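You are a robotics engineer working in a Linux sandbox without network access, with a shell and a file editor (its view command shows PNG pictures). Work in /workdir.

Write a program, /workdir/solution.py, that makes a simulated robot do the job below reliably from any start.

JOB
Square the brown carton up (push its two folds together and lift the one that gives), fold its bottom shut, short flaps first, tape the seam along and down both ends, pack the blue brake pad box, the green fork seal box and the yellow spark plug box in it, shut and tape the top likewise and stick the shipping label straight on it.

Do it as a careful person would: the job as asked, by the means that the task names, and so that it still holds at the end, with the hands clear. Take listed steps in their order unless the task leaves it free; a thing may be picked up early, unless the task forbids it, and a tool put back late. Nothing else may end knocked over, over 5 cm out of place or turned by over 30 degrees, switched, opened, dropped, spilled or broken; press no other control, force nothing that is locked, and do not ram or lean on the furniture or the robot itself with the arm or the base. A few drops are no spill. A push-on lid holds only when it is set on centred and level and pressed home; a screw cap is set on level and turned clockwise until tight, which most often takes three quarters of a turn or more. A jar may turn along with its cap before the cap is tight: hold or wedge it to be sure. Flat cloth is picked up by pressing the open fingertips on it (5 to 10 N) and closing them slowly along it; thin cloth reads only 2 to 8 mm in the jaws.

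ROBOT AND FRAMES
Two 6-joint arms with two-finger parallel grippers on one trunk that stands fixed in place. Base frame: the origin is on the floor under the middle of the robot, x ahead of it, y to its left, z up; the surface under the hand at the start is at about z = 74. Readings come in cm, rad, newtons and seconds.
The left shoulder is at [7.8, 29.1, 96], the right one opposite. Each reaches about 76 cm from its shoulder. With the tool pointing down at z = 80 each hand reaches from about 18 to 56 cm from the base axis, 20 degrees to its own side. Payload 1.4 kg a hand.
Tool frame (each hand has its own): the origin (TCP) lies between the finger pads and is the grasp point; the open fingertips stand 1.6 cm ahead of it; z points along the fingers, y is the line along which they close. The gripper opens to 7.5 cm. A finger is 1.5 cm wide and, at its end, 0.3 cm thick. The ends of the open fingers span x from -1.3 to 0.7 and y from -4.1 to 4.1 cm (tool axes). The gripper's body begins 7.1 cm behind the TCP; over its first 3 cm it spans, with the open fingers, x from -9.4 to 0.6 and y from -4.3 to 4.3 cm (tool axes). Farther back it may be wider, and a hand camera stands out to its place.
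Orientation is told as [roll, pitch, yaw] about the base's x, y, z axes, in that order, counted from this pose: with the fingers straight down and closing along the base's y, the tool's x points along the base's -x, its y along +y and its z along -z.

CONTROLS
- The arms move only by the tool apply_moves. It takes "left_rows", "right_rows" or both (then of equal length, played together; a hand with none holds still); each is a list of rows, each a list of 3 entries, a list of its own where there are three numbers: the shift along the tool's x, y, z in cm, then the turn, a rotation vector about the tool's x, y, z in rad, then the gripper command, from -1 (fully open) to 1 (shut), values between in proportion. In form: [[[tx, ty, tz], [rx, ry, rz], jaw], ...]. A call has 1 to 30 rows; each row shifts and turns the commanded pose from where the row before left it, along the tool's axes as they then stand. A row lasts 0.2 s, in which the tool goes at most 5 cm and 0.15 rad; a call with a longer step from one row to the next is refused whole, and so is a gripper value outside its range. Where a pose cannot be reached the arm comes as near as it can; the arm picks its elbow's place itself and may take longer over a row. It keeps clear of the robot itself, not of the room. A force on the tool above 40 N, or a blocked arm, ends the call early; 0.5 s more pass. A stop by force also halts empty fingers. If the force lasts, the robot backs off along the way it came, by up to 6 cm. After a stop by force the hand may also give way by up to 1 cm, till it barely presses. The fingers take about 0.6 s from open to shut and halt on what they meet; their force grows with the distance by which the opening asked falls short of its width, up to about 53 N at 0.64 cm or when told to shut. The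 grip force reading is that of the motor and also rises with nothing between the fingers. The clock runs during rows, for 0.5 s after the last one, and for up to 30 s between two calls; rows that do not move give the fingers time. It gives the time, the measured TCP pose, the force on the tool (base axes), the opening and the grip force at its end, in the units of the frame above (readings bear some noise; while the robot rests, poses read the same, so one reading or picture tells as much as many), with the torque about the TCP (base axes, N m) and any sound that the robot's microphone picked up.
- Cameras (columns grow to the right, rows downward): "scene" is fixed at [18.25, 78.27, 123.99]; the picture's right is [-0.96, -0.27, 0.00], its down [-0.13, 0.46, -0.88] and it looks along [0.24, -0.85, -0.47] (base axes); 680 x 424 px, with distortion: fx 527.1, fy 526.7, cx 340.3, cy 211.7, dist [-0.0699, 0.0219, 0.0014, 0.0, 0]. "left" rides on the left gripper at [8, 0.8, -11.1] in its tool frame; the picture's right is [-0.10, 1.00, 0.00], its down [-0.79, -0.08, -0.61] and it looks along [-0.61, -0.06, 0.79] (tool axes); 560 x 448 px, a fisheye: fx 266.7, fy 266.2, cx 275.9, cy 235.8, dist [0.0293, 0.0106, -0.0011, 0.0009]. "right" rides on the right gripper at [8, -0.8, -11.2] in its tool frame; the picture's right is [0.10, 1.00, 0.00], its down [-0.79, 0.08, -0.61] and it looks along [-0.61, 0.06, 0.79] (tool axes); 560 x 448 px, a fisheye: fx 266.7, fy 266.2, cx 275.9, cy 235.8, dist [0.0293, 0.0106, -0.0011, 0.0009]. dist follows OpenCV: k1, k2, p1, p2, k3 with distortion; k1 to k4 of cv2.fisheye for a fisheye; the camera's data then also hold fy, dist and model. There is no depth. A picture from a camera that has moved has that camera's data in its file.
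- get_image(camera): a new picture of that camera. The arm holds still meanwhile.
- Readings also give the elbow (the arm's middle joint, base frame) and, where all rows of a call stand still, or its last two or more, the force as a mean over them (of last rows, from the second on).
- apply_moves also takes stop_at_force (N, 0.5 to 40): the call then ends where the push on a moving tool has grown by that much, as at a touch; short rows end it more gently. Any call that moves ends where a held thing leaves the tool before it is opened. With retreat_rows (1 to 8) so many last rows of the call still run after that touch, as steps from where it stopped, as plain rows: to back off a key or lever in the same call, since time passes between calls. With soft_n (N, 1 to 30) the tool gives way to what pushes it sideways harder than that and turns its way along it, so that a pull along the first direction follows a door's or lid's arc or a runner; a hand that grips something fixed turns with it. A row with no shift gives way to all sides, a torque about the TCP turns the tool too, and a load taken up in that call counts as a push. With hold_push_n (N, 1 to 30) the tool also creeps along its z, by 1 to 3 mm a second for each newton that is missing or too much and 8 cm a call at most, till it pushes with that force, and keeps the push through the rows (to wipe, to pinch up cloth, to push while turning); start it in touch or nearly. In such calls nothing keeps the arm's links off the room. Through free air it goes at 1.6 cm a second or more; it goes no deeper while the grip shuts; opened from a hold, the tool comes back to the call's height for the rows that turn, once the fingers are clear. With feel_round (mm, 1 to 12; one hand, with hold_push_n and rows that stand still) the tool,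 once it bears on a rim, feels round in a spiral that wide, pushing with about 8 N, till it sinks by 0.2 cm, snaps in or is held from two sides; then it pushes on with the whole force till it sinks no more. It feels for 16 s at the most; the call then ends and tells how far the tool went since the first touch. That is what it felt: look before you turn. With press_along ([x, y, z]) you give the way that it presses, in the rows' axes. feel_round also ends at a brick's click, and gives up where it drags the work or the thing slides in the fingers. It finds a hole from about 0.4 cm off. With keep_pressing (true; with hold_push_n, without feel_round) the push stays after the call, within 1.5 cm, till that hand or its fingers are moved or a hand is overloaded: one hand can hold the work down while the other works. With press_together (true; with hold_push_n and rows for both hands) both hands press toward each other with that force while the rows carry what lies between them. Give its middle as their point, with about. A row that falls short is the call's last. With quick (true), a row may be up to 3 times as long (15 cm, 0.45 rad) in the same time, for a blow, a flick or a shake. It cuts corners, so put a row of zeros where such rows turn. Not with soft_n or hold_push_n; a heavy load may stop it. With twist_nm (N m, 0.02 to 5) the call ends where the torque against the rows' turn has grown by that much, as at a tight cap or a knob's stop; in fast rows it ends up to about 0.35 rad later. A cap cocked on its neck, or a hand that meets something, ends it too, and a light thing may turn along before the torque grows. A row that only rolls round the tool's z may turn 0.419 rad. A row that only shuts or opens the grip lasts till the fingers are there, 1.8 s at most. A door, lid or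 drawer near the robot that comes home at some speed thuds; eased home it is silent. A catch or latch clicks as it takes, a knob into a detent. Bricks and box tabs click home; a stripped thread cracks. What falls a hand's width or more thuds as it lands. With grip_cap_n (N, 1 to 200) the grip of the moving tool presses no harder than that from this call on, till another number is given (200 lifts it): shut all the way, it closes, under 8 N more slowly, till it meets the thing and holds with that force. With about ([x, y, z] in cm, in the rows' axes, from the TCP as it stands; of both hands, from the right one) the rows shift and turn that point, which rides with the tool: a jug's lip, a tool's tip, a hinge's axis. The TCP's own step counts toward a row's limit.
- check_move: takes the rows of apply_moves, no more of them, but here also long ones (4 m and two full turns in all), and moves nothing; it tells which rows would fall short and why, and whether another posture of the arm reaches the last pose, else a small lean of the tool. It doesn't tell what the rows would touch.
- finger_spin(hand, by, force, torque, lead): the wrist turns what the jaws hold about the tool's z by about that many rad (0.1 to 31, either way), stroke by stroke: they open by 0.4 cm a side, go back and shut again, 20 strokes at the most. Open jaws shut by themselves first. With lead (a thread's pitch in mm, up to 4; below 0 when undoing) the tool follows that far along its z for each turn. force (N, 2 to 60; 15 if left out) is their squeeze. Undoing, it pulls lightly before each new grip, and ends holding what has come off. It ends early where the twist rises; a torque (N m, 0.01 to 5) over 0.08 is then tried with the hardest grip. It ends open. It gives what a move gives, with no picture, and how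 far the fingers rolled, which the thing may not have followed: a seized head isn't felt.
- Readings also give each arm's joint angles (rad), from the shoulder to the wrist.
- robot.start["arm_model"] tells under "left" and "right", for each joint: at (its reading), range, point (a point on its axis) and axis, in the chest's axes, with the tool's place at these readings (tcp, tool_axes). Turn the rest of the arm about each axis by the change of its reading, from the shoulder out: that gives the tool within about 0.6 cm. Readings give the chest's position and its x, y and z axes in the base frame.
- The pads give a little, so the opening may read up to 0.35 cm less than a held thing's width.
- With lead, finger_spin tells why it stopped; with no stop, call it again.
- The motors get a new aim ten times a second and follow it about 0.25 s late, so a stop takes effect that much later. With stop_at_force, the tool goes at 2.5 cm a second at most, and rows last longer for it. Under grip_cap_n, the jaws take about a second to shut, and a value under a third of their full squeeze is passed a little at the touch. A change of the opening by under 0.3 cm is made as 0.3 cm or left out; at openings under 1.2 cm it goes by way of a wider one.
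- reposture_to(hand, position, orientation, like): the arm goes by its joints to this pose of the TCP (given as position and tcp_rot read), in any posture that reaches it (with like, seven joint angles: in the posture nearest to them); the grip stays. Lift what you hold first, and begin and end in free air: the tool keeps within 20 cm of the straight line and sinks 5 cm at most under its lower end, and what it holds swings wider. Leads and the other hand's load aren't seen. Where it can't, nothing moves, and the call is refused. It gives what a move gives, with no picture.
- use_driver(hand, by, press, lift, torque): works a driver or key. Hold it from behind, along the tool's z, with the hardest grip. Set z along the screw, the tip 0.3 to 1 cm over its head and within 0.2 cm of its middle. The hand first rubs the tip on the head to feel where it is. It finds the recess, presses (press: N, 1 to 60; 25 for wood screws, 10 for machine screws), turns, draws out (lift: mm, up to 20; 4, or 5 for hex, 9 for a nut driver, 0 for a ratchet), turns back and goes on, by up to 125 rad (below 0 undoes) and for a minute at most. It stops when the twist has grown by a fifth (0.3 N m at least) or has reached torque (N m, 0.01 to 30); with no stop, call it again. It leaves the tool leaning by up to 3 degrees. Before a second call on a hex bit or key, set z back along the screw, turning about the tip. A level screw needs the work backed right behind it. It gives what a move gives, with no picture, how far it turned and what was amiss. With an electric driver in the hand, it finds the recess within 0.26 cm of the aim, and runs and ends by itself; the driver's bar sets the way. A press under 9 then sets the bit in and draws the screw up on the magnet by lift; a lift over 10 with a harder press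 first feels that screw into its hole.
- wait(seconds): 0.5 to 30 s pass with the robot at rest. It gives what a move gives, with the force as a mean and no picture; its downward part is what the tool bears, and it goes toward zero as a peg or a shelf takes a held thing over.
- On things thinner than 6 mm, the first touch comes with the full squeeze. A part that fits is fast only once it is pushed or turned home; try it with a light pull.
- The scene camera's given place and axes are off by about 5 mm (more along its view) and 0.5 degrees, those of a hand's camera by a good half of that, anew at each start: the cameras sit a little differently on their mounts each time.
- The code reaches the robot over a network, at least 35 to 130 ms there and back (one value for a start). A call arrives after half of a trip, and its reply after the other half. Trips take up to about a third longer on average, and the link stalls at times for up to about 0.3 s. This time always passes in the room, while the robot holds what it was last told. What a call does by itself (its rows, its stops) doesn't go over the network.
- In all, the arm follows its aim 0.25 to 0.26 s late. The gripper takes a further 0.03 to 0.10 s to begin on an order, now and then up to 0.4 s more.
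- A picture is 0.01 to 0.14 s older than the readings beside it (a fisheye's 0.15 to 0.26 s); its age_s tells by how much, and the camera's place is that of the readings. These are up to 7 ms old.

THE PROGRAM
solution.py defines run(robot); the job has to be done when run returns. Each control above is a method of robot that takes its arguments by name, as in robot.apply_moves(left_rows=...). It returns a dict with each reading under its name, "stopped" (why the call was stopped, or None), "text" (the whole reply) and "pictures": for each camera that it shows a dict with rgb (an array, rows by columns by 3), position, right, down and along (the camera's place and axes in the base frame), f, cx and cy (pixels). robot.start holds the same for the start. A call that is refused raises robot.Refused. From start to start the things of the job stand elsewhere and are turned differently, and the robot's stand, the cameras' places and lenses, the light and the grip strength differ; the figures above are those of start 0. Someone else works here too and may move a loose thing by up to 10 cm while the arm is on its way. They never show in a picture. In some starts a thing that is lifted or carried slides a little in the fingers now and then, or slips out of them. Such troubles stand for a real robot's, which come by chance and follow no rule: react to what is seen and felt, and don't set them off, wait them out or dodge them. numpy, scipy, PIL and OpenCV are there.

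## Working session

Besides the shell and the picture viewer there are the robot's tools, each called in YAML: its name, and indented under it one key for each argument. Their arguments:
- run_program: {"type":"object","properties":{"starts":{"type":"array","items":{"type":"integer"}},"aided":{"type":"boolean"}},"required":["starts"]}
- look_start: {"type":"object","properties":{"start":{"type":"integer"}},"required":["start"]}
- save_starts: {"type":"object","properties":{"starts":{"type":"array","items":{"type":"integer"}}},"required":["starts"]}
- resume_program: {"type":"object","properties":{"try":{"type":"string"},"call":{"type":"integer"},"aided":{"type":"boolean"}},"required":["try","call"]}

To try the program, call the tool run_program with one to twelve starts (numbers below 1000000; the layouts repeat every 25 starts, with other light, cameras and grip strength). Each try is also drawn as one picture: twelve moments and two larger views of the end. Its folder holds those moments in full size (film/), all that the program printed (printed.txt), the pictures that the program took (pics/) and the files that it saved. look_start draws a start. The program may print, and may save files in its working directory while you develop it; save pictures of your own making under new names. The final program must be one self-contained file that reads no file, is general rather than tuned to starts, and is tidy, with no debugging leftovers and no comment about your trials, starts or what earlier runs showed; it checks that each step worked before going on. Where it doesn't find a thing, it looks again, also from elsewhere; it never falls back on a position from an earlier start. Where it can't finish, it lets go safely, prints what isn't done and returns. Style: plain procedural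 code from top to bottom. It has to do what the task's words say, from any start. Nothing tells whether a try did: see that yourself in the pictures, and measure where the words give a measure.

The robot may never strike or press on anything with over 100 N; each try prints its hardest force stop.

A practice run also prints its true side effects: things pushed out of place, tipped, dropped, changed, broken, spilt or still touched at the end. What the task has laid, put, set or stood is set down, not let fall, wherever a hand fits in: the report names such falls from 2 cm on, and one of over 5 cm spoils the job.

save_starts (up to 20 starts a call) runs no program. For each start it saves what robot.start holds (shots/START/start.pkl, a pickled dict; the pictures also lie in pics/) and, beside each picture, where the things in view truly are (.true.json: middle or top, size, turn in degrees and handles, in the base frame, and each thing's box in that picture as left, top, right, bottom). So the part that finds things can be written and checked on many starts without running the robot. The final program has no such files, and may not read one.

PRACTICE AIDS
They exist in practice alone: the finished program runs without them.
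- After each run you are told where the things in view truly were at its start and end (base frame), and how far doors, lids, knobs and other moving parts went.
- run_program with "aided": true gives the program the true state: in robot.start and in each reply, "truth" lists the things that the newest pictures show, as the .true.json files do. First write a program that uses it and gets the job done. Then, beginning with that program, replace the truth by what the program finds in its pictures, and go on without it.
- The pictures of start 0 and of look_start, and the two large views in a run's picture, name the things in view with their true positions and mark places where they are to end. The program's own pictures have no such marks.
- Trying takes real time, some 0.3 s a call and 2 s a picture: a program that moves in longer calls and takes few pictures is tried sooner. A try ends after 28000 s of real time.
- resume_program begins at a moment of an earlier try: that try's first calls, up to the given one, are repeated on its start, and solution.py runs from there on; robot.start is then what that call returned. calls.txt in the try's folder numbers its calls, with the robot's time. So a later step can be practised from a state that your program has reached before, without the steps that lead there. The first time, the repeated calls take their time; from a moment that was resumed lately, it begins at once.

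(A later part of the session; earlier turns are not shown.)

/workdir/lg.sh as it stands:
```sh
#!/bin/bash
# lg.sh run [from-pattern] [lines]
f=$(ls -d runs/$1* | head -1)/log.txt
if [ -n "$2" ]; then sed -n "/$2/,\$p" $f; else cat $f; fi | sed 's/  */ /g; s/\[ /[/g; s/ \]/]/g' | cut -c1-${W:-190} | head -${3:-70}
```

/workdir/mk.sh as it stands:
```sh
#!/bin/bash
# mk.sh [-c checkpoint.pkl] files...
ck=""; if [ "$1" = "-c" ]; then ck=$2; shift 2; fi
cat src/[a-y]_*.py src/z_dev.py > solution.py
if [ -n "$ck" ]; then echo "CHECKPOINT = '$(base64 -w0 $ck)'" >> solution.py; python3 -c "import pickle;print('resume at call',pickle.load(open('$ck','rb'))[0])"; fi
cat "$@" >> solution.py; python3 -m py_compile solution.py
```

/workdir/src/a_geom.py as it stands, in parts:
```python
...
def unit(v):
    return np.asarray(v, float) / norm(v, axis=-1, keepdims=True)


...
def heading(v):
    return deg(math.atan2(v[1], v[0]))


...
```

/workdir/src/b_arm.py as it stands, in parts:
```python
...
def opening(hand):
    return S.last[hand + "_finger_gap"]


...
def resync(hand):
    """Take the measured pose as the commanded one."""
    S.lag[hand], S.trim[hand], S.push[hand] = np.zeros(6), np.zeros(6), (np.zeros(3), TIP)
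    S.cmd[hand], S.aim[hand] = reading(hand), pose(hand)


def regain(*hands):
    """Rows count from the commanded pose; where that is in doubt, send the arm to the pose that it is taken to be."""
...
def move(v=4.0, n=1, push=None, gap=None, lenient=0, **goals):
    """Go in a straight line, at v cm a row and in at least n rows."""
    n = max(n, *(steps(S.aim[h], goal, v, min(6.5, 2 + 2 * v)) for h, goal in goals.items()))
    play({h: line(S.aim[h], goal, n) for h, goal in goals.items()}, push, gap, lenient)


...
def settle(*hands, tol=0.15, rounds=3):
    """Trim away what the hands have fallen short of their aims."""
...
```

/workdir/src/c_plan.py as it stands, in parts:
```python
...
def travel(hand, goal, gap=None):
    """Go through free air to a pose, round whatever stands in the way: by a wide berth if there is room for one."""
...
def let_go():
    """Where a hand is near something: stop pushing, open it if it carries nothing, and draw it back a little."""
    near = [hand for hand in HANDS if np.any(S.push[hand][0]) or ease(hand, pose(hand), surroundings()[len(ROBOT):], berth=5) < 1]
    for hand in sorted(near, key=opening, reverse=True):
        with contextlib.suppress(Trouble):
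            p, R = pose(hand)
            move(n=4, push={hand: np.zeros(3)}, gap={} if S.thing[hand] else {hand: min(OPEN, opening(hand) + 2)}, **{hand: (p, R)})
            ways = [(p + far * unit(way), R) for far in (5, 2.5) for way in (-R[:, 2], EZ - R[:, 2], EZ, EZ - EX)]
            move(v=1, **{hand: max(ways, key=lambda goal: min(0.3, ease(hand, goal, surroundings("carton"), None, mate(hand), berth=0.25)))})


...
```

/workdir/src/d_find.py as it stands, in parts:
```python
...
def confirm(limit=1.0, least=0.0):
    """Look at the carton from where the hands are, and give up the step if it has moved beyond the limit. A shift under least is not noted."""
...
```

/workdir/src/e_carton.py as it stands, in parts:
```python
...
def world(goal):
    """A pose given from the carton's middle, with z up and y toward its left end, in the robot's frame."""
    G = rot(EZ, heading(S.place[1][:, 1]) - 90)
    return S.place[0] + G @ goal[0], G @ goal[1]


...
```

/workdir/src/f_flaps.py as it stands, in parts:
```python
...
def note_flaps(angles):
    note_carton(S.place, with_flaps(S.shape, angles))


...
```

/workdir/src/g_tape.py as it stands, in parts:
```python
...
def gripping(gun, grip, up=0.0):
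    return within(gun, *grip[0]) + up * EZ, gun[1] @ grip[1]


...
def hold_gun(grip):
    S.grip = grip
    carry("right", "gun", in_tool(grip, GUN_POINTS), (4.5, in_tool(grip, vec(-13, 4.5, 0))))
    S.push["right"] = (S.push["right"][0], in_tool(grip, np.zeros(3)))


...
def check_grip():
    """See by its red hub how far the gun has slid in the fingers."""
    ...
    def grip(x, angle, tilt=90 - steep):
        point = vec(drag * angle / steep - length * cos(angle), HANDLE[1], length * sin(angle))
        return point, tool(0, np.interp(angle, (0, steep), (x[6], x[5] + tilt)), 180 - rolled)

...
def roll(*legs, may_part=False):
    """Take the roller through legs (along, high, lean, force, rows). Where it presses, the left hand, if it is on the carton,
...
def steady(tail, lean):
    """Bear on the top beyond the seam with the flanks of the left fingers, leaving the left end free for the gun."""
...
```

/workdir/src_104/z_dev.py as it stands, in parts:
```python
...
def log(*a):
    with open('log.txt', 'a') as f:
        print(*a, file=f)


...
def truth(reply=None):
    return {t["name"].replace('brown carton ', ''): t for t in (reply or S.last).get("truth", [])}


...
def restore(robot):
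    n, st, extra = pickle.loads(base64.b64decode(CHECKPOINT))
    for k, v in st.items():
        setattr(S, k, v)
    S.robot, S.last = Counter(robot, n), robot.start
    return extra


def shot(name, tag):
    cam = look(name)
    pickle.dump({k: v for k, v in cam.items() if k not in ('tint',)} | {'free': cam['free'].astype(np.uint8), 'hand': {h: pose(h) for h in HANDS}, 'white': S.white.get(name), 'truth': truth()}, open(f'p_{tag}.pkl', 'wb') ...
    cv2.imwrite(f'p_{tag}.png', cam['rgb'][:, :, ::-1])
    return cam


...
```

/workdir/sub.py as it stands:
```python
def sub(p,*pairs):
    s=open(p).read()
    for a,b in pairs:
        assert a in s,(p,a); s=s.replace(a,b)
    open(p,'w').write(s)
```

resume_program:
  try: "121_start307"
  call: 368
  aided: true

```text
start 307: the program ran to its end; ended at 970 s after 135 calls; force stops 0; side effects: pc gun is still touched; picture: runs/123_start307/film.png
truly, at the start (base frame, cm): brown carton middle [53.0, -17.0, 74.2], turned -90.0 degrees; blue brake pad box middle [45.7, 26.5, 75.8], turned 6.0 degrees; brown carton inside top [48.5, -17.0, 81.8], turned -90.0 degrees; green fork seal box middle [46.9, 11.7, 75.7], turned 5.0 degrees; yellow spark plug box middle [46.8, 19.1, 75.7], turned 7.0 degrees; shipping label middle [63.1, 6.1, 81.5], turned -107.0 degrees; orange spares tray middle [46.4, 19.1, 74.7], turned -84.0 degrees; brown carton left bottom flap middle [44.5, -13.5, 74.8], turned to 0.0 degrees (shut 90.0, open 0.0); brown carton front bottom flap middle [44.1, -17.0, 74.2], turned to 0.0 degrees (shut 90.0, open 0.0); brown carton left wall middle [53.0, -13.5, 74.8], turned to 2.0 degrees (shut 90.0, open 0.0); brown carton back bottom flap middle [44.1, -32.0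, 75.1], turned to 0.0 degrees (shut 90.0, open 0.0); brown carton right bottom flap middle [44.5, -35.5, 74.4], turned to -0.0 degrees (shut 90.0, open 0.0); brown carton back wall middle [53.0, -32.0, 75.1], turned to 178.0 degrees (shut 90.0, open 0.0); label feeder middle [65.6, 5.3, 77.7], turned -107.0 degrees; brown carton left top flap middle [61.5, -13.5, 74.8], turned to 0.0 degrees (shut 90.0, open 0.0); brown carton right wall middle [53.0, -35.5, 74.4], turned to 2.0 degrees (shut 90.0, open 0.0)
truly, at the end (base frame, cm): brown carton middle [41.0, -24.0, 86.6], turned -54.0 degrees; blue brake pad box middle [45.7, 26.5, 75.8], turned 6.0 degrees; brown carton inside top [47.2, -19.5, 91.1], turned -54.0 degrees; green fork seal box middle [46.9, 11.7, 75.7], turned 5.0 degrees; yellow spark plug box middle [46.8, 19.1, 75.7], turned 7.0 degrees; red tape gun middle [31.4, -5.2, 100.9], turned -45.0 degrees; brown carton left bottom flap middle [42.9, -13.9, 91.0], turned to 94.4 degrees (shut 90.0, open 0.0); brown carton left wall middle [40.8, -10.7, 86.6], turned to 87.4 degrees (shut 90.0, open 0.0); brown carton back bottom flap middle [50.7, -17.7, 91.7], turned to 90.4 degrees (shut 90.0, open 0.0); brown carton back wall middle [53.8, -15.5, 86.6], turned to 92.6 degrees (shut 90.0, open 0.0); brown carton front bottom flap middle [44.1, -21.8, 91.7], turned to 90.4 degrees (shut 90.0, open 0.0); brown carton left top flap middle [40.8, -10.7, 78.2], turned to -0.0 degrees (shut 90.0, open 0.0); brown carton back top flap middle [53.6, -15.6, 77.8], turned to 2.1 degrees (shut 90.0, open 0.0); brown carton right bottom flap middle [51.8, -25.6, 91.2], turned to 92.3 degrees (shut 90.0, open 0.0); brown carton right wall middle [54.0, -28.8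, 86.6], turned to 87.4 degrees (shut 90.0, open 0.0); label feeder middle [65.6, 5.3, 77.7], turned -107.0 degrees
truly, parts that move: brown carton left bottom flap turns from 90 (shut) to 0 (open) degrees: 0 at the start, 0 to 94.7 on the way, 94.4 at the end; brown carton front bottom flap turns from 90 (shut) to 0 (open) degrees: 0 at the start, 0 to 90.4 on the way, 90.4 at the end; brown carton left wall turns from 90 (shut) to 0 (open) degrees: 2 at the start, 2 to 87.6 on the way, 87.4 at the end; brown carton back bottom flap turns from 90 (shut) to 0 (open) degrees: 0 at the start, 0 to 90.4 on the way, 90.4 at the end; brown carton right bottom flap turns from 90 (shut) to 0 (open) degrees: -0 at the start, -0 to 92.4 on the way, 92.3 at the end; brown carton back wall turns from 90 (shut) to 0 (open) degrees: 178 at the start, 92.4 to 178 on the way, 92.6 at the end; brown carton left top flap turns from 90 (shut) to 0 (open) degrees: 0 at the start, 0 to 0 on the way, -0 at the end; brown carton right wall turns from 90 (shut) to 0 (open) degrees: 2 at the start, 2 to 87.6 on the way, 87.4 at the end
```

```bash
cd /workdir && W=220 ./lg.sh 123 "" 45 | grep -v "^roll" | sed 's/\[41.*w=8[0-9]//'; python3 - <<'E'
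import cv2,glob,numpy as np
fs=[f for t in ('tilted','l0','l1','l2','l3') for f in glob.glob(f'runs/123*/p_{t}.png')]
ims=[cv2.imread(f)[:,230:] for f in fs]
while len(ims)<6: ims.append(0*ims[0])
cv2.imwrite('v/a.png',cv2.resize(np.vstack([np.hstack(ims[:3]),np.hstack(ims[3:])]),None,fx=0.8,fy=0.8))
E
```

```text
== tape 5.8
carton [0.11 0.04 0.25 92.63 47.97 48.56] [0.93 0.65 0.83] [0.98 0.91 0.99] err [0.29 -0.8 0.] spread 0.10 sq 87.6
gun 1 [51.32 -29.63 78.8] 0.83 0.57 0.0
gun -1 [42.38 -74.76 -101.22] 0.83 0.76 0.07
gun 1 [51.1 -29.01 79.32] 0.77 0.38 0.0
gun -1 [42.59 -74.06 -100.71] 0.77 0.67 0.22
decide turn the gun over [40.58 -52.73 42.67 15.21 19.19 29.39 16.82] 0.26
gun again [-0.46 -1.6 -0.58] 0.8478260869565217
raised #391  R[48.2 -45.7 100.4] e[-0.3 0. -0.4] F[-4 3 -7] g2.2 d1.3/3
raised #392  R[51.7 -43. 103.2] e[-0. -0.5 -0.3] F[5 -3 -2] g2.2 d3.7/7
tilted #396 [40.9, -24.2, 86.6] -54.0 90 bb=47 fb=47 lb=94 rb=92 ft=1 rw=87 R[52.2 -42.6 97.9] e[-0. -0.5 -0.5] F[0 0 -3] g2.2 d2.4/8
laid #398 [40.8, -24.1, 86.6] -54.0 90 bb=47 fb=47 lb=94 rb=92 ft=1 rw=87 R[48.8 -45.2 96.8] e[0.4 0.3 1.1] F[-2 3 -1] g2.2 d1.6/4
laid #400 [40.8, -24.1, 86.6] -54.0 90 bb=47 fb=47 lb=94 rb=92 ft=1 rw=87 R[45.5 -48.6 93.8] e[0.5 0.2 1.4] F[-4 4 1] g2.2 d1.8/4
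laid #402 [40.8, -24.1, 86.6] -54.0 90 bb=47 fb=47 lb=94 rb=92 ft=1 rw=87 R[41.2 -52.8 87.4] e[0.6 -0. 0.9] F[0 -1 3] g2.2 d2.1/4
laid #404 [40.8, -24.1, 86.6] -54.0 90 bb=47 fb=47 lb=94 rb=92 ft=1 rw=87 R[37.1 -56.5 76.8] e[0.8 0.3 0.6] F[0 0 1] g2.2 d2.0/4
put #406 [40.8, -24.1, 86.6] -54.0 90 fb=47 lb=94 rb=92 ft=1 rw=87 R[36.7 -56.7 75.5] e[0.7 0.2 0.2] F[0 1 0] g2.2 d1.9/4
gun 1 [59.1 -41.68 41.23] 0.79 0.77 0.96
gun again [0.24 -0.33 -0.48] 0.8048780487804879
gun #417 [40.8, -24.1, 86.6] -54.0 90 bb=47 fb=47 rb=92 ft=1 rw=87 R[43. -52.5 78.4] e[0.2 -0.4 0.1] F[1 0 -6] g2.2 d3.5/6
decide press the flaps shut [48.06] 1.0
carton [-0.92 1.66 -0.2 91.77] [0.96 0.53 0.86] [0.99 0.83 1.] err [0. -1.01 0.] spread 0.15 sq 87.4
TROUBLE the carton has moved
== tape 5.8
put #434 [40.8, -24.1, 86.6] -54.0 90 bb=47 fb=47 lb=94 rb=92 ft=1 lw=87 R[40.4 -68.7 75.2] e[-0.1 -0.1 -0.1] F[0 1 1] g2.2 d1.7/2
carton [0.1 0.07 0.58 92.5 48.27 47.3] [0.97 0.61 0.94] [1. 0.93 1.] err [0.1 -0.94 0.] spread 0.10 sq 87.4
gun 1 [59.95 -63.12 25.21] 0.8 0.7 0.96
gun again [-0.21 -0.28 -0.11] 0.7073170731707317
gun #457 [40.8, -24.1, 86.6] -54.0 90 bb=47 fb=47 lb=94 rb=92 ft=1 lw=87 R[41. -69. 78.1] e[-0. -0.3 -0.2] F[0 -1 -5] g2.2 d4.7/6
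decide press the flaps shut [44.42] 1.0
carton [-0.07 -0.06 -0.44 91.69] [0.99 0.53 0.91] [0.99 0.89 1.] err [0.03 -1. 0.] spread 0.13 sq 87.4
p2 #468 [40.8, -24.1, 86.6] -54.0 90 bb=73 fb=73 lb=94 rb=92 ft=1 lw=87 L[44.5 -16.8 93.9] e[0.1 -0.2 0.5] F[3 -2 8] g6.0 d5.1/9
p3 #469 [40.9, -24.1, 86.6] -54.0 90 bb=90 fb=90 lb=94 rb=92 bt=1 lw=87 L[44.4 -16.9 92.5] e[0. -0.2 0.6] F[-1 2 11] g4.3 d7.9/13
force [-0. -0. -8.17]
grip [-0.4 0.39] [0.81]
 !! 473 ['7.9/13', '3.4/5'] heard: rip, rip
end #474 [40.9, -24.1, 86.6] -54.0 90 bb=90 fb=90 lb=94 rb=92 bt=1 lw=87 L[44.4 -16.9 92.5] e[0.1 -0.2 0.6] F[-2 2 9] g4.3 d7.9/13
 !! 476 ['7.9/13', '0.4/0'] heard: rip, rip, rip
 !! 480 ['0.7/1', '0.9/1'] heard: rip, rip, rip
top #480 [40.9, -24.1, 86.6] -54.0 90 bb=90 fb=90 lb=94 rb=92 lw=87 L[27.6 36.2 98.6] e[0. 0.1 0.1] F[2 0 2] g4.3 d0.7/1 R[42.7 -12.3 112.1] e[-0.1 0.2 -0.] F[3 -1 3] g2.2 d0.9/1
```

```bash
cd /workdir && W=220 ./lg.sh 123 "^top" 45 | sed 's/\[4[01].*w=8[0-9]//'; cat runs/123*/printed.txt | tail -5
```

```text
top #480  L[27.6 36.2 98.6] e[0. 0.1 0.1] F[2 0 2] g4.3 d0.7/1 R[42.7 -12.3 112.1] e[-0.1 0.2 -0.] F[3 -1 3] g2.2 d0.9/1
decide steady the carton [-96.5 75.63 5.3 5.68] 1.0
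carton [0.12 0.13 -0.05 91.62] [0.95 0.79 0.08] [0.99 0.99] err [0.09 -0.89 0.] spread 0.13 sq 87.4
steady #488  L[48.8 -13.2 92.8] e[0.4 -0. 0.1] F[0 0 11] g2.5 d8.5/14 R[42.7 -12.3 112.1] e[-0.1 0.1 -0.] F[2 1 2] g2.2 d0.9/1
grip [-0.06 -0.17] [0.86]
 !! 490 ['8.4/15', '3.1/5'] heard: rip, rip
roll (10.2, 1.8499999999999999, 45) [0.02 0.13 0.16] [-1. -1. -6.] [0.4 -0.43 0.05] [40.9, -24.1, 86.6] 8.4/15
roll (13.3, 1.8499999999999999, 45) [0.18 0.16 0.04] [-2. -2. -6.] [0.4 -0.43 0.06] [40.9, -24.1, 86.6] 8.4/15
roll (13.3, -1.2, 45) [-0.07 0.1 0.05] [-0. -1. -2.] [0.41 -0.42 0.06] [40.9, -24.1, 86.6] 8.4/15
 !! 493 ['8.4/15', '1.9/5'] heard: snap
roll (12.5, -6.1, 45) [0.42 -0.17 0.55] [-2. 3. -1.] [0.42 -0.45 0.02] [41.0, -24.0, 86.6] 8.4/15
roll (13.3, -6.1, 45) [0.01 -0.12 0.1] [-3. -3. -5.] [0.41 -0.46 0.06] [41.0, -24.0, 86.6] 8.4/15
roll (13.3, -1.2, 45) [0.31 0.26 0.12] [0. 0. -5.] [0.42 -0.45 0.06] [41.0, -24.0, 86.6] 8.4/15
roll (12.5, -6.1, 45) [0.89 -0.1 0.81] [-0. 2. -3.] [0.45 -0.54 0.03] [41.4, -23.7, 86.6] 8.4/15
roll (13.3, -6.1, 45) [0.19 0.07 0.17] [-3. -2. -4.] [0.42 -0.52 0.04] [41.3, -23.8, 86.6] 8.5/15
TROUBLE the tape does not take on an end of the carton
FAILED the tape does not take on an end of the carton
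```

View /workdir/runs/123_start307/film.png

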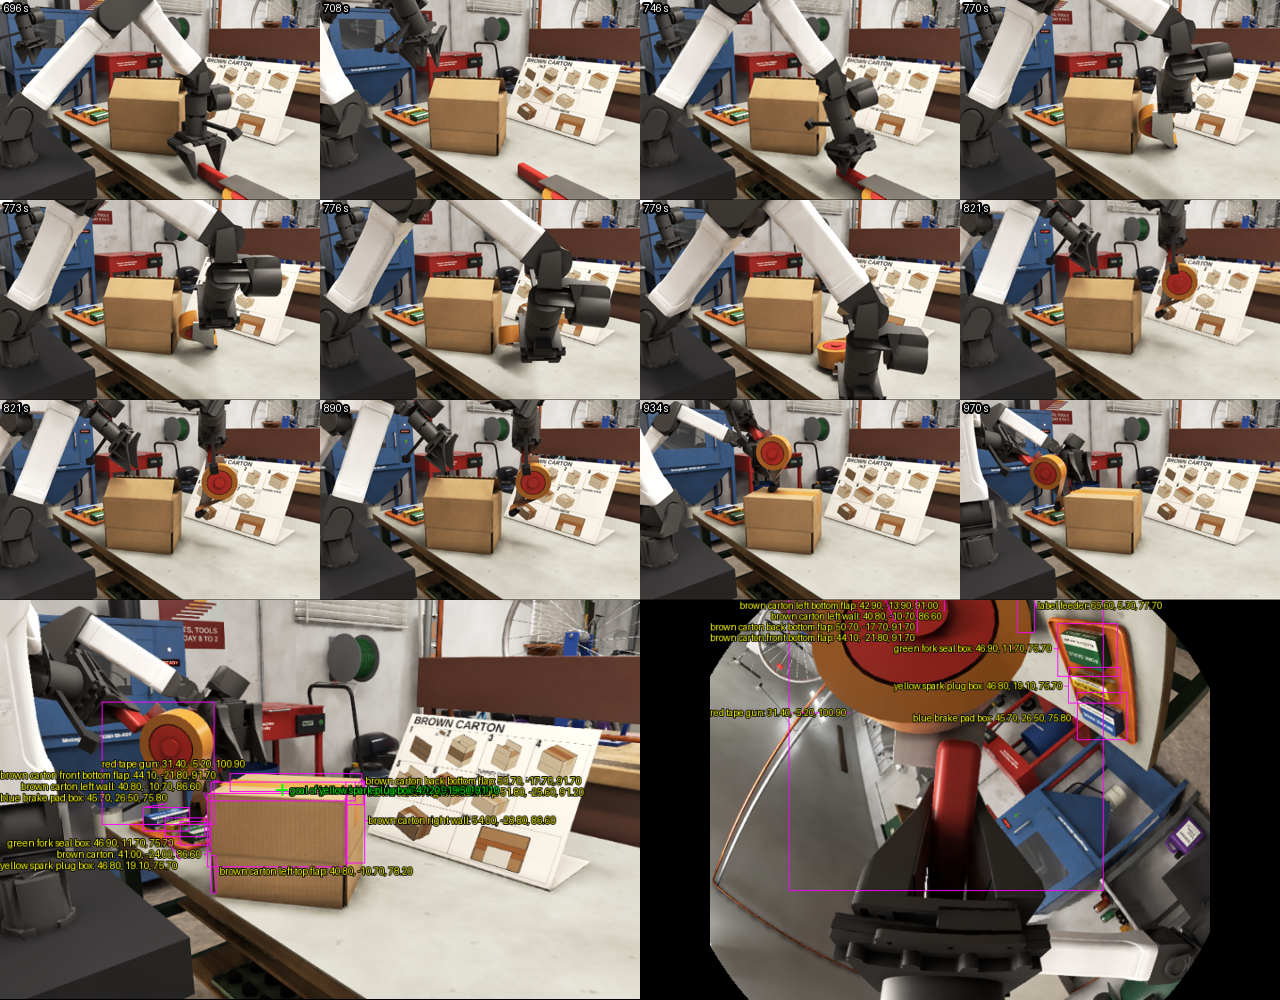

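```bash
cd /workdir && for r in 118 123; do echo == $r; grep -h "^roll\|!!.*heard\|^grip" runs/$r*/log.txt | tail -24 | sed 's/  */ /g; s/1.8499999999999999/1.85/' | cut -c1-130; done; echo; grep -h -A1 "^roll (13.3, -1.2, 45)" runs/109*/log.txt runs/10[0-8]*/log.txt | grep heard | sed 's/.*heard//' | sort | uniq -c
```

```text
== 118
grip [ 0.02 -0.09] [0.68]
roll (-13.3, -5.8, 0) [ 0.14 0.35 -0.08] [ 2. -3. -3.] [ 0.56 -0.6 0.98] [41.0, -25.0, 86.6] 8.9/15
 !! 418 ['8.8/15', '3.4/5'] heard: rip, rip
roll (-12.5, -1.2, 0) [-0.19 -0.06 -0.01] [-2. 2. -7.] [ 0.51 -0.95 0.59] [41.0, -25.0, 86.6] 8.8/15
roll (-13.3, -1.2, 0) [-0.1 0.07 0.25] [-2. 4. -7.] [ 0.5 -0.94 0.6 ] [41.0, -25.0, 86.6] 8.8/15
roll (-10, 1.95, 0) [0.07 0.1 0.04] [ 2. -5. -2.] [ 0.5 -0.94 0.59] [41.0, -25.0, 86.6] 8.8/15
 !! 421 ['8.9/16', '0.5/0'] heard: rip, rip, rip
roll (-2.5, 1.15, 0) [ 0.14 -1.31 0.06] [ 2. -2. 2.] [ 0.53 -1.17 0.61] [41.0, -25.0, 86.6] 8.9/16
 !! 425 ['0.7/1', '1.0/2'] heard: rip, rip, rip
roll (4, 1.15, 25) [0.14 0.19 0.11] [ 2. -0. 4.] [ 0.03 -0.05 0.11] [41.0, -25.0, 86.6] 0.7/1
grip [-0.04 -0.06] [0.9]
 !! 434 ['8.2/14', '3.4/5'] heard: rip, rip
roll (10.2, 1.85, 45) [-0.11 -0.05 -0.07] [-0. -1. -6.] [ 0.1 -0.26 0.07] [41.0, -25.0, 86.6] 8.2/14
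roll (13.3, 1.85, 45) [ 0.15 0.03 -0.07] [-2. -4. -6.] [ 0.1 -0.26 0.08] [41.0, -25.0, 86.6] 8.2/14
roll (13.3, -1.2, 45) [0.05 0.05 0.13] [ 0. -0. -4.] [ 0.1 -0.26 0.08] [41.0, -25.0, 86.6] 8.2/14
 !! 440 ['8.2/14', '2.0/5'] heard: rip, rip
roll (12.5, -6.1, 45) [0.19 0.09 0.14] [-1. 3. -3.] [ 0.14 -0.29 0.05] [41.0, -25.0, 86.6] 8.2/14
roll (13.3, -6.1, 45) [-0.07 -0.01 0.06] [-3. -2. -5.] [ 0.13 -0.29 0.08] [41.0, -25.0, 86.6] 8.2/14
 !! 445 ['0.5/1', '1.9/3'] heard: snap
== 123
grip [-0.4 0.39] [0.81]
roll (-13.3, -5.8, 0) [ 0.03 0.22 -0.02] [ 2. -4. -3.] [-0.09 -0.21 0.58] [40.9, -24.1, 86.6] 7.9/13
 !! 473 ['7.9/13', '3.4/5'] heard: rip, rip
roll (-12.5, -1.2, 0) [-0.2 -0.06 -0. ] [-2. 0. -6.] [-0.05 -0.21 0.57] [40.9, -24.1, 86.6] 7.9/13
roll (-13.3, -1.2, 0) [-0.28 0.35 0.13] [-2. 4. -6.] [-0.05 -0.21 0.58] [40.9, -24.1, 86.6] 7.9/13
roll (-10, 1.95, 0) [-0.01 0.22 0.03] [ 2. -5. -2.] [-0.05 -0.21 0.59] [40.9, -24.1, 86.6] 7.9/13
 !! 476 ['7.9/13', '0.4/0'] heard: rip, rip, rip
roll (-2.5, 1.15, 0) [-0.01 -1.1 -0.15] [ 2. -3. 3.] [-0.09 -0.23 0.55] [40.9, -24.1, 86.6] 7.9/13
 !! 480 ['0.7/1', '0.9/1'] heard: rip, rip, rip
roll (4, 1.15, 25) [ 0.08 0.26 -0.05] [ 2. -2. 3.] [0.08 0.03 0.05] [40.9, -24.1, 86.6] 0.7/1
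grip [-0.06 -0.17] [0.86]
 !! 490 ['8.4/15', '3.1/5'] heard: rip, rip
roll (10.2, 1.85, 45) [0.02 0.13 0.16] [-1. -1. -6.] [ 0.4 -0.43 0.05] [40.9, -24.1, 86.6] 8.4/15
roll (13.3, 1.85, 45) [0.18 0.16 0.04] [-2. -2. -6.] [ 0.4 -0.43 0.06] [40.9, -24.1, 86.6] 8.4/15
roll (13.3, -1.2, 45) [-0.07 0.1 0.05] [-0. -1. -2.] [ 0.41 -0.42 0.06] [40.9, -24.1, 86.6] 8.4/15
 !! 493 ['8.4/15', '1.9/5'] heard: snap
roll (12.5, -6.1, 45) [ 0.42 -0.17 0.55] [-2. 3. -1.] [ 0.42 -0.45 0.02] [41.0, -24.0, 86.6] 8.4/15
roll (13.3, -6.1, 45) [ 0.01 -0.12 0.1 ] [-3. -3. -5.] [ 0.41 -0.46 0.06] [41.0, -24.0, 86.6] 8.4/15
roll (13.3, -1.2, 45) [0.31 0.26 0.12] [ 0. 0. -5.] [ 0.42 -0.45 0.06] [41.0, -24.0, 86.6] 8.4/15
roll (12.5, -6.1, 45) [ 0.89 -0.1 0.81] [-0. 2. -3.] [ 0.45 -0.54 0.03] [41.4, -23.7, 86.6] 8.4/15
roll (13.3, -6.1, 45) [0.19 0.07 0.17] [-3. -2. -4.] [ 0.42 -0.52 0.04] [41.3, -23.8, 86.6] 8.5/15

     11 : rip, rip
```

```bash
cd /workdir && ls runs/123*/film | tail -4; python3 - <<'E'
import cv2,glob,numpy as np
f=sorted(glob.glob('runs/123*/film/*'))[-1]; im=cv2.imread(f); print(f,im.shape)
h,w=im.shape[:2]; cv2.imwrite('v/a.png',cv2.resize(im[int(.15*h):int(.8*h),int(.1*w):int(.62*w)],None,fx=3,fy=3,interpolation=cv2.INTER_CUBIC))
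E
```

```text
08_821s.png
09_890s.png
10_934s.png
11_970s.png
runs/123_start307/film/11_970s.png (400, 640, 3)
```

View /workdir/v/a.png

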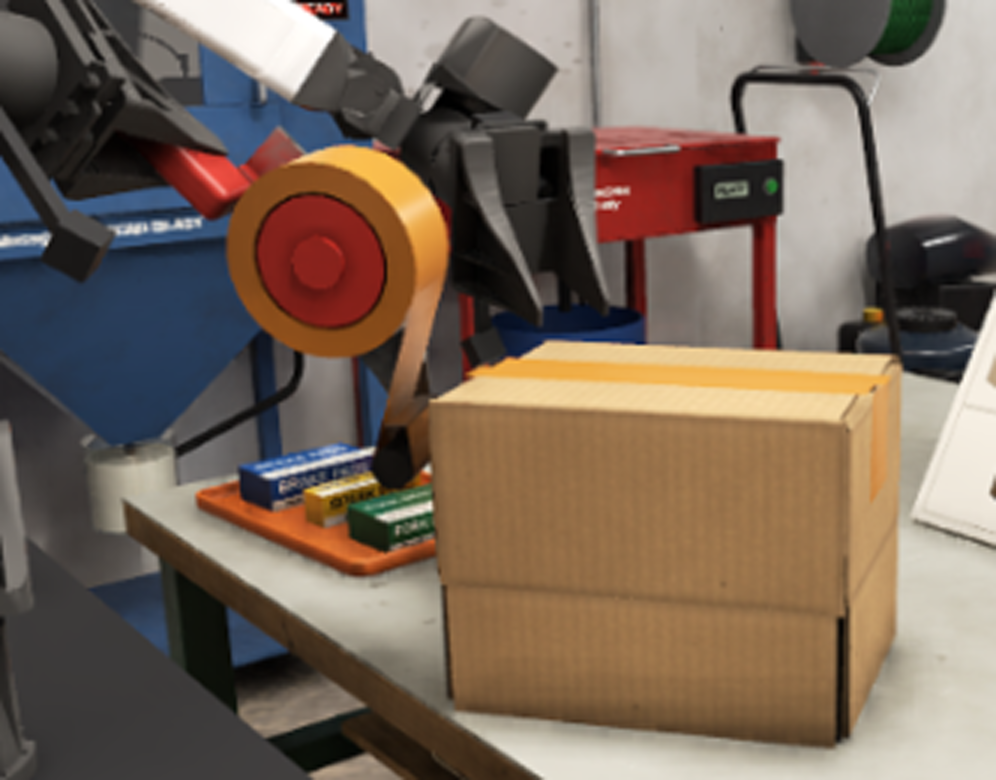

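```bash
cd /workdir && python3 - <<'E'
import glob,re
for f in sorted(glob.glob('runs/*/log.txt')):
    n=int(f[5:8])
    if n<96: continue
    L=open(f).read().split('\n'); sq=est=None; grips=[]
    for i,l in enumerate(L):
        if l.startswith('== tape'): grips=[]
        if l.startswith('carton'):
            sq=l.split('sq')[-1].strip(); est=re.findall(r'-?\d+\.?\d*',l)[3]
        if l.startswith('grip'): grips.append(re.sub(' +',' ',l[5:l.index(']')+1]))
        if l.startswith('roll (-12.5'): r=re.sub(' +',' ',l[l.index(')')+1:l.index(']')+1]); rh=L[i-1].count('rip') if 'heard' in L[i-1] else 0
        if l.startswith('roll (12.5'): print(f[5:17],sq,est,*grips,'R',r,rh,'L',re.sub(' +',' ',l[l.index(')')+1:l.index(']')+1]),L[i-1].split('heard')[-1] if 'heard' in L[i-1] else '')
E
```

```text
097_start202 90.5 88.2 [ 0.14 -0.03] [ 0.02 -0.05] R  [ 0.04 -0.19 0.03] 2 L  [0.29 0.22 0.34] : rip, rip
097_start202 90.4 89.05 [0.29 0.35] [-0. 0.01] R  [ 0.03 -0.01 -0.06] 2 L  [0.17 0.07 0.1 ] : rip, rip
097_start204 88.8 90.12 [0.26 0.19] [-0.05 -0.05] R  [-0.25 0.09 -0.2 ] 2 L  [0.48 0.36 0.12] : rip
098_start205 90.1 88.02 [ 0.1 -0.55] [-0.05 -0.1 ] R  [ 0.06 -0.01 0.46] 2 L  [-0.22 -0.27 0.69] : rip, rip
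100_start213 90.3 88.62 [0.09 0.53] [ 0.02 -0.1 ] R  [ 0.21 -0.12 0.54] 2 L  [-0.05 -0.11 0.95] : rip, rip
105_start308 87.4 90.64 [-0.06 0.17] [ 0.02 -0.07] R  [-0.21 -0.1 -0.13] 2 L  [ 0.21 -0.17 0.31] : rip, rip
105_start311 88.0 91.16 [0.04 0.4 ] [ 0.06 -0.08] R  [-0.16 -0.07 0. ] 2 L  [0.42 0.16 0.3 ] : rip, rip
105_start314 87.5 92.69 [0.18 0.2 ] [-0.01 -0.08] R  [ 0.09 -0.45 -0.83] 2 L  [1.17 0.04 0.91] : rip, rip
109_start308 88.0 90.5 [-0.02 0.2 ] [ 0.01 -0.08] R  [-0.15 -0.15 0.2 ] 2 L  [ 0.23 -0.08 0.04] : rip, rip
109_start308 88.0 87.44 [0.09 0.03] [ 0. -0.13] R  [-0.05 0. -0.05] 2 L  [0.02 0.01 0.29] : rip, rip
109_start311 87.9 91.52 [0.07 0.06] [ 0.06 -0.17] R  [-0.13 -0.06 -0.25] 2 L  [0.4 0.19 0.35] : rip, rip
109_start314 87.8 91.69 [0.08 0.07] [ 0.02 -0.09] R  [-0.21 -0.41 0.04] 2 L  [0.24 0.03 0.26] : rip, rip
109_start314 87.8 87.61 [0.05 0.36] [-0.06 0.05] R  [ 0.12 -0.44 -0.01] 2 L  [0.27 0.04 0.24] : rip, rip
109_start315 87.4 91.38 [-0.1 0.04] [ 0.08 -0.21] R  [-0.06 0.07 0.31] 2 L  [0.43 0.08 0.26] : rip, rip
109_start315 87.4 86.1 [0.09 0.03] [ 0.01 -0.14] R  [ 0.09 -0.17 0.14] 2 L  [0.22 0.18 0.07] : rip, rip
118_start307 87.8 91.47 [ 0.02 -0.09] [-0.04 -0.06] R  [-0.19 -0.06 -0.01] 2 L  [0.19 0.09 0.14] : rip, rip
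123_start307 87.4 91.62 [-0.4 0.39] [-0.06 -0.17] R  [-0.2 -0.06 -0. ] 2 L  [ 0.42 -0.17 0.55] : snap
123_start307 87.4 91.62 [-0.4 0.39] [-0.06 -0.17] R  [-0.2 -0.06 -0. ] 2 L  [ 0.89 -0.1 0.81] 
```

```bash
cd /workdir && cat > dev/twist.py <<'E'

TW = [0.0]
def taping(along, high, lean):
    u, v = -EZ * cos(lean) - EY * sin(lean), EZ * sin(lean) - EY * cos(lean)
    return world(gripping((along * EY + (TOP + high) * EZ, rot(EZ, TW[0]) @ np.column_stack([u, v, np.cross(u, v)])), S.grip))


def run(robot):
    restore(robot)
    for h in HANDS: resync(h); S.lost.add(h); S.gap[h] = opening(h)
    S.gap['right'] = 0; del S.room['gun']
    hold_gun((HANDLE + (-0.46, 0, 0.22), WORK_GRIP[1])); regain(*HANDS)
    note_flaps({FAR: 90, NEAR: 90}); confirm(9); confirm(9)
    move(v=1, right=taping(END + 5, -1, 45)); travel('left', PARK['left'])
    travel('right', taping(4, ROLLER + 2, 25)); steady(5.8, 45); check_grip()
    travel('right', taping(END + 3, ROLLER + 2, 45))
    for tw in (0, -3, 3, -6, 6, -9, 9, 0):
        TW[0] = tw; log('TWIST', tw)
        move(v=1, right=taping(END + 0.8, -1.2, 45)); settle('right')
        shot('scene', 'x'); log(truth().get('red tape gun'), 'model', heading(S.aim['right'][1] @ S.grip[1].T @ EZ))
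        push = vec(0, -5.5, 0)
        n = roll((END, -1.2, 45, NONE, 2), (END, -1.2, 45, push, 3), (END, -6.1, 45, push, 10), (END, -6.1, 45, 2.2 * unit(push), 3), may_part=True)
        roll((END + 0.8, -6.1, 45, NONE, 4), may_part=True)
        move(v=1, right=taping(END + 9, -4.8, 45)); log('taken', tw, n, S.heard)
E
./mk.sh -c runs/121_start307/ck_spoilt.pkl dev/twist.py; tail -2 runs/123*/calls.txt
```

```text
resume at call 368
502 967.7 s apply_moves
503 969.5 s apply_moves
```

resume_program:
  try: "123_start307"
  call: 503
  aided: true

```text
start 307: the program crashed; ended at 1033 s after 35 calls; force stops 0; side effects: pc carton back bottom is still touched; pc gun is still touched; picture: runs/124_start307/film.png
truly, at the start (base frame, cm): brown carton middle [53.0, -17.0, 74.2], turned -90.0 degrees; blue brake pad box middle [45.7, 26.5, 75.8], turned 6.0 degrees; brown carton inside top [48.5, -17.0, 81.8], turned -90.0 degrees; green fork seal box middle [46.9, 11.7, 75.7], turned 5.0 degrees; yellow spark plug box middle [46.8, 19.1, 75.7], turned 7.0 degrees; shipping label middle [63.1, 6.1, 81.5], turned -107.0 degrees; orange spares tray middle [46.4, 19.1, 74.7], turned -84.0 degrees; brown carton left bottom flap middle [44.5, -13.5, 74.8], turned to 0.0 degrees (shut 90.0, open 0.0); brown carton front bottom flap middle [44.1, -17.0, 74.2], turned to 0.0 degrees (shut 90.0, open 0.0); brown carton left wall middle [53.0, -13.5, 74.8], turned to 2.0 degrees (shut 90.0, open 0.0); brown carton back bottom flap middle [44.1, -32.0, 75.1], turned to 0.0 degrees (shut 90.0, open 0.0); brown carton right bottom flap middle [44.5, -35.5, 74.4], turned to -0.0 degrees (shut 90.0, open 0.0); brown carton back wall middle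 [53.0, -32.0, 75.1], turned to 178.0 degrees (shut 90.0, open 0.0); label feeder middle [65.6, 5.3, 77.7], turned -107.0 degrees; brown carton left top flap middle [61.5, -13.5, 74.8], turned to 0.0 degrees (shut 90.0, open 0.0); brown carton right wall middle [53.0, -35.5, 74.4], turned to 2.0 degrees (shut 90.0, open 0.0)
truly, at the end (base frame, cm): brown carton middle [40.9, -24.2, 86.6], turned -54.0 degrees; blue brake pad box middle [45.7, 26.5, 75.8], turned 6.0 degrees; brown carton inside top [47.0, -19.7, 91.1], turned -54.0 degrees; green fork seal box middle [46.9, 11.7, 75.7], turned 5.0 degrees; yellow spark plug box middle [46.8, 19.1, 75.7], turned 7.0 degrees; brown carton left bottom flap middle [42.8, -14.1, 91.0], turned to 94.2 degrees (shut 90.0, open 0.0); red tape gun middle [31.9, 2.1, 100.0], turned -57.0 degrees; brown carton back bottom flap middle [50.6, -17.9, 91.7], turned to 90.3 degrees (shut 90.0, open 0.0); brown carton left wall middle [40.7, -10.9, 86.6], turned to 87.4 degrees (shut 90.0, open 0.0); brown carton back wall middle [53.6, -15.6, 86.6], turned to 92.6 degrees (shut 90.0, open 0.0); brown carton front bottom flap middle [43.9, -21.9, 91.7], turned to 90.3 degrees (shut 90.0, open 0.0); brown carton right bottom flap middle [51.7, -25.8, 91.2], turned to 92.3 degrees (shut 90.0, open 0.0); brown carton left top flap middle [40.7, -10.9, 78.2], turned to -0.0 degrees (shut 90.0, open 0.0); brown carton back top flap middle [53.6, -15.7, 77.8], turned to 0.7 degrees (shut 90.0, open 0.0); brown carton right wall middle [53.9, -28.9, 86.6], turned to 87.4 degrees (shut 90.0, open 0.0); brown carton front top flap middle [40.9, -24.2, 77.8], turned to 0.7 degrees (shut 90.0, open 0.0)
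truly, parts that move: brown carton left bottom flap turns from 90 (shut) to 0 (open) degrees: 0 at the start, 0 to 94.7 on the way, 94.2 at the end; brown carton front bottom flap turns from 90 (shut) to 0 (open) degrees: 0 at the start, 0 to 90.4 on the way, 90.3 at the end; brown carton left wall turns from 90 (shut) to 0 (open) degrees: 2 at the start, 2 to 87.6 on the way, 87.4 at the end; brown carton back bottom flap turns from 90 (shut) to 0 (open) degrees: 0 at the start, 0 to 90.4 on the way, 90.3 at the end; brown carton right bottom flap turns from 90 (shut) to 0 (open) degrees: -0 at the start, -0 to 92.4 on the way, 92.3 at the end; brown carton back wall turns from 90 (shut) to 0 (open) degrees: 178 at the start, 92.4 to 178 on the way, 92.6 at the end; brown carton left top flap turns from 90 (shut) to 0 (open) degrees: 0 at the start, 0 to 0 on the way, -0 at the end; brown carton right wall turns from 90 (shut) to 0 (open) degrees: 2 at the start, 2 to 87.6 on the way, 87.4 at the end
Traceback (most recent call last):
  File "solution.py", line 2559, in run
    move(v=1, right=taping(END + 9, -4.8, 45)); log('taken', tw, n, S.heard)
    ~~~~^^^^^^^^^^^^^^^^^^^^^^^^^^^^^^^^^^^^^^
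  File "solution.py", line 408, in move
    play({h: line(S.aim[h], goal, n) for h, goal in goals.items()}, push, gap, lenient)
    ~~~~^^^^^^^^^^^^^^^^^^^^^^^^^^^^^^^^^^^^^^^^^^^^^^^^^^^^^^^^^^^^^^^^^^^^^^^^^^^^^^^
  File "solution.py", line 400, in play
    raise Trouble("a move was " + stop)
<run_path>.Trouble: a move was out of reach
```

```bash
cd /workdir && cat runs/124*/printed.txt | tail -5; W=260 ./lg.sh 124 "" 70 | grep -v "^roll (13.3\|!!"
```

```text
    play({h: line(S.aim[h], goal, n) for h, goal in goals.items()}, push, gap, lenient)
    ~~~~^^^^^^^^^^^^^^^^^^^^^^^^^^^^^^^^^^^^^^^^^^^^^^^^^^^^^^^^^^^^^^^^^^^^^^^^^^^^^^^
  File "solution.py", line 400, in play
    raise Trouble("a move was " + stop)
<run_path>.Trouble: a move was out of reach
regain left True 0.1/0
regain right True 0.2/1
carton [0.08 8.08 -22.64 92.34] [0.09 0.47 0.] [0.86 0.9] err [3.66 1.27 -2.93] spread 2.83 sq 87.4
carton [0.07 8.09 -22.67 92.25] [0.1 0.47 0.] [0.86 0.9] err [3.65 1.28 -2.93] spread 2.83 sq 87.4
decide steady the carton [-95.86 77.19 5.55 6.12] 1.0
carton [-0.68 1.74 0.21 91.65] [0.93 0.74 0.] [0.99 1.] err [0.1 -0.85 0.] spread 0.12 sq 87.4
steady #387 [40.8, -24.2, 86.6] -54.0 90 bb=90 fb=90 lb=94 rb=92 bt=1 lw=87 L[48.4 -12.9 92.7] e[0.2 -0.1 0.1] F[3 -2 8] g2.6 d6.0/12 R[43.9 -14. 114.8] e[0.2 0. 0.6] F[1 2 -2] g2.2 d4.3/9
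grip [1.13 -0.68] [0.63]
TWIST 0
{'name': 'red tape gun', 'centre': [35.9, -3.8, 104.4], 'size': [30.7, 12.5, 5.8], 'yaw': -55.0, 'tilt': 90, 'foot_top_z': [89.1, 119.6], 'handles': [[31.3, 2.6, 109.8]]} model -144.84795173895677
roll (12.5, -6.1, 45) [0.37 -0. 0.41] [-0. 2. -2.] [0.15 -0.06 0.06] [40.9, -24.2, 86.6] 6.0/12
taken 0 2 ['snap']
TWIST -3
{'name': 'red tape gun', 'centre': [36.2, -3.5, 104.2], 'size': [30.7, 12.5, 5.8], 'yaw': -57.0, 'tilt': 90, 'foot_top_z': [88.8, 119.6], 'handles': [[32.0, 3.0, 109.7]]} model -147.84795173895677
roll (12.5, -6.1, 45) [0.25 -0.03 0.25] [0. 2. -2.] [0.22 0.02 0.04] [40.9, -24.2, 86.6] 5.9/11
regain left True 0.3/1
regain right True 0.4/1
```

```bash
cd /workdir && grep -h "out of reach" runs/124*/log.txt | cut -c1-300; python3 - <<'E'
from sub import sub
sub('dev/twist.py',("        move(v=1, right=taping(END + 9, -4.8, 45)); log","        TW[0] = 0; move(v=1, right=taping(END + 8, -3.8, 45)); log"),
("(0, -3, 3, -6, 6, -9, 9, 0)","(3, 6, 9, 12, -6, -9, 0)"),("shot('scene', 'x'); log(truth().get('red tape gun'), 'model', heading(S.aim['right'][1] @ S.grip[1].T @ EZ))","check_grip()"),
("    for tw in (","    for tw in ("),("        TW[0] = tw;","      with contextlib.suppress(Trouble):\n        TW[0] = tw;"))
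E
./mk.sh -c runs/121_start307/ck_spoilt.pkl dev/twist.py
```

```text
   !! 401 ['5.9/11', '2.4/3'] right hand out of reach, approached as far as the arm can: row 8 (row 8: the arm would meet the other arm; short by 0.4 cm and 0.0 rad)
resume at call 368
```

resume_program:
  try: "123_start307"
  call: 503
  aided: true

```text
start 307: the program ran to its end; ended at 1074 s after 59 calls; force stops 0; side effects: pc carton back bottom is still touched; pc gun is still touched; picture: runs/125_start307/film.png
truly, at the start (base frame, cm): brown carton middle [53.0, -17.0, 74.2], turned -90.0 degrees; blue brake pad box middle [45.7, 26.5, 75.8], turned 6.0 degrees; brown carton inside top [48.5, -17.0, 81.8], turned -90.0 degrees; green fork seal box middle [46.9, 11.7, 75.7], turned 5.0 degrees; yellow spark plug box middle [46.8, 19.1, 75.7], turned 7.0 degrees; shipping label middle [63.1, 6.1, 81.5], turned -107.0 degrees; orange spares tray middle [46.4, 19.1, 74.7], turned -84.0 degrees; brown carton left bottom flap middle [44.5, -13.5, 74.8], turned to 0.0 degrees (shut 90.0, open 0.0); brown carton front bottom flap middle [44.1, -17.0, 74.2], turned to 0.0 degrees (shut 90.0, open 0.0); brown carton left wall middle [53.0, -13.5, 74.8], turned to 2.0 degrees (shut 90.0, open 0.0); brown carton back bottom flap middle [44.1, -32.0, 75.1], turned to 0.0 degrees (shut 90.0, open 0.0); brown carton right bottom flap middle [44.5, -35.5, 74.4], turned to -0.0 degrees (shut 90.0, open 0.0); brown carton back wall middle [53.0, -32.0, 75.1], turned to 178.0 degrees (shut 90.0, open 0.0); label feeder middle [65.6, 5.3, 77.7], turned -107.0 degrees; brown carton left top flap middle [61.5, -13.5, 74.8], turned to 0.0 degrees (shut 90.0, open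 0.0); brown carton right wall middle [53.0, -35.5, 74.4], turned to 2.0 degrees (shut 90.0, open 0.0)
truly, at the end (base frame, cm): brown carton middle [44.9, -28.3, 86.6], turned -48.0 degrees; blue brake pad box middle [45.7, 26.5, 75.8], turned 6.0 degrees; brown carton inside top [50.6, -23.1, 91.1], turned -48.0 degrees; green fork seal box middle [46.9, 11.7, 75.7], turned 5.0 degrees; yellow spark plug box middle [46.8, 19.1, 75.7], turned 7.0 degrees; red tape gun middle [31.9, 1.8, 101.7], turned -55.0 degrees; brown carton left bottom flap middle [45.7, -18.0, 91.0], turned to 94.1 degrees (shut 90.0, open 0.0); brown carton left wall middle [43.2, -15.1, 86.6], turned to 87.5 degrees (shut 90.0, open 0.0); brown carton back bottom flap middle [53.8, -21.0, 91.7], turned to 90.3 degrees (shut 90.0, open 0.0); brown carton back wall middle [56.6, -18.4, 86.6], turned to 92.5 degrees (shut 90.0, open 0.0); brown carton front bottom flap middle [47.7, -25.7, 91.7], turned to 90.2 degrees (shut 90.0, open 0.0); brown carton left top flap middle [43.2, -15.1, 78.1], turned to -0.0 degrees (shut 90.0, open 0.0); brown carton back top flap middle [56.3, -18.7, 77.8], turned to 6.6 degrees (shut 90.0, open 0.0); brown carton right bottom flap middle [55.9, -28.7, 91.2], turned to 92.2 degrees (shut 90.0, open 0.0); brown carton front top flap middle [44.9, -28.3, 77.8], turned to 0.3 degrees (shut 90.0, open 0.0); brown carton right wall middle [58.3, -31.6, 86.6], turned to 87.5 degrees (shut 90.0, open 0.0)
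truly, parts that move: brown carton left bottom flap turns from 90 (shut) to 0 (open) degrees: 0 at the start, 0 to 94.4 on the way, 94.1 at the end; brown carton front bottom flap turns from 90 (shut) to 0 (open) degrees: 0 at the start, 0 to 90.4 on the way, 90.2 at the end; brown carton left wall turns from 90 (shut) to 0 (open) degrees: 2 at the start, 2 to 87.5 on the way, 87.5 at the end; brown carton back bottom flap turns from 90 (shut) to 0 (open) degrees: 0 at the start, 0 to 90.4 on the way, 90.3 at the end; brown carton right bottom flap turns from 90 (shut) to 0 (open) degrees: -0 at the start, -0 to 92.3 on the way, 92.2 at the end; brown carton back wall turns from 90 (shut) to 0 (open) degrees: 178 at the start, 92.5 to 178 on the way, 92.5 at the end; brown carton left top flap turns from 90 (shut) to 0 (open) degrees: 0 at the start, 0 to 0 on the way, -0 at the end; brown carton right wall turns from 90 (shut) to 0 (open) degrees: 2 at the start, 2 to 87.5 on the way, 87.5 at the end
```

```bash
cd /workdir && cat runs/125*/printed.txt | tail -3; W=200 ./lg.sh 125 "^grip" 70 | grep -v "^roll (13.3\|heard"
```

```text
grip [1.13 -0.72] [0.6]
TWIST 3
grip [0.01 0.05] [0.95]
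roll (12.5, -6.1, 45) [0.45 0.1 0.45] [-1. 3. -2.] [0.11 -0.29 0.02] [41.0, -24.5, 86.6] 8.3/15
taken 3 2 []
TWIST 6
grip [-0.13 0.2] [1.]
roll (12.5, -6.1, 45) [2.03 0.12 2.98] [-3. 4. 3.] [0.2 -0.3 -0.11] [42.3, -23.7, 86.6] 8.2/15
taken 6 2 []
TWIST 9
grip [0.03 -0.15] [1.]
roll (12.5, -6.1, 45) [2.13 0.21 2.93] [-2. 4. 3.] [0.17 -0.21 -0.15] [42.8, -23.3, 86.6] 8.1/15
taken 9 1 []
TWIST 12
grip [-0.02 -0.] [1.]
roll (12.5, -6.1, 45) [2.07 0.3 2.82] [-2. 3. 2.] [0.15 -0.15 -0.26] [43.2, -23.1, 86.5] 8.0/14
taken 12 1 []
TWIST -6
 !! 416 ['8.1/15', '7.9/6'] right hand out of reach, approached as far as the arm can: row 3 (row 3: the arm would meet the other arm; short by 1.0 cm and 0.017 rad)
regain left False 0.0/0
regain right True 0.6/1
TWIST -9
 !! 419 ['0.0/0', '8.6/10'] right hand out of reach, approached as far as the arm can: row 1 (row 1: the arm would meet the other arm; short by 2.7 cm and 0.052 rad)
regain left True 0.5/1
regain right True 0.5/1
TWIST 0
grip [0.05 -0.] [1.]
roll (12.5, -6.1, 45) [-1.26 -2.76 0.81] [0. -0. -2.] [-0.15 -0.11 0.55] [44.9, -28.3, 86.6] 0.5/1
taken 0 0 []
```

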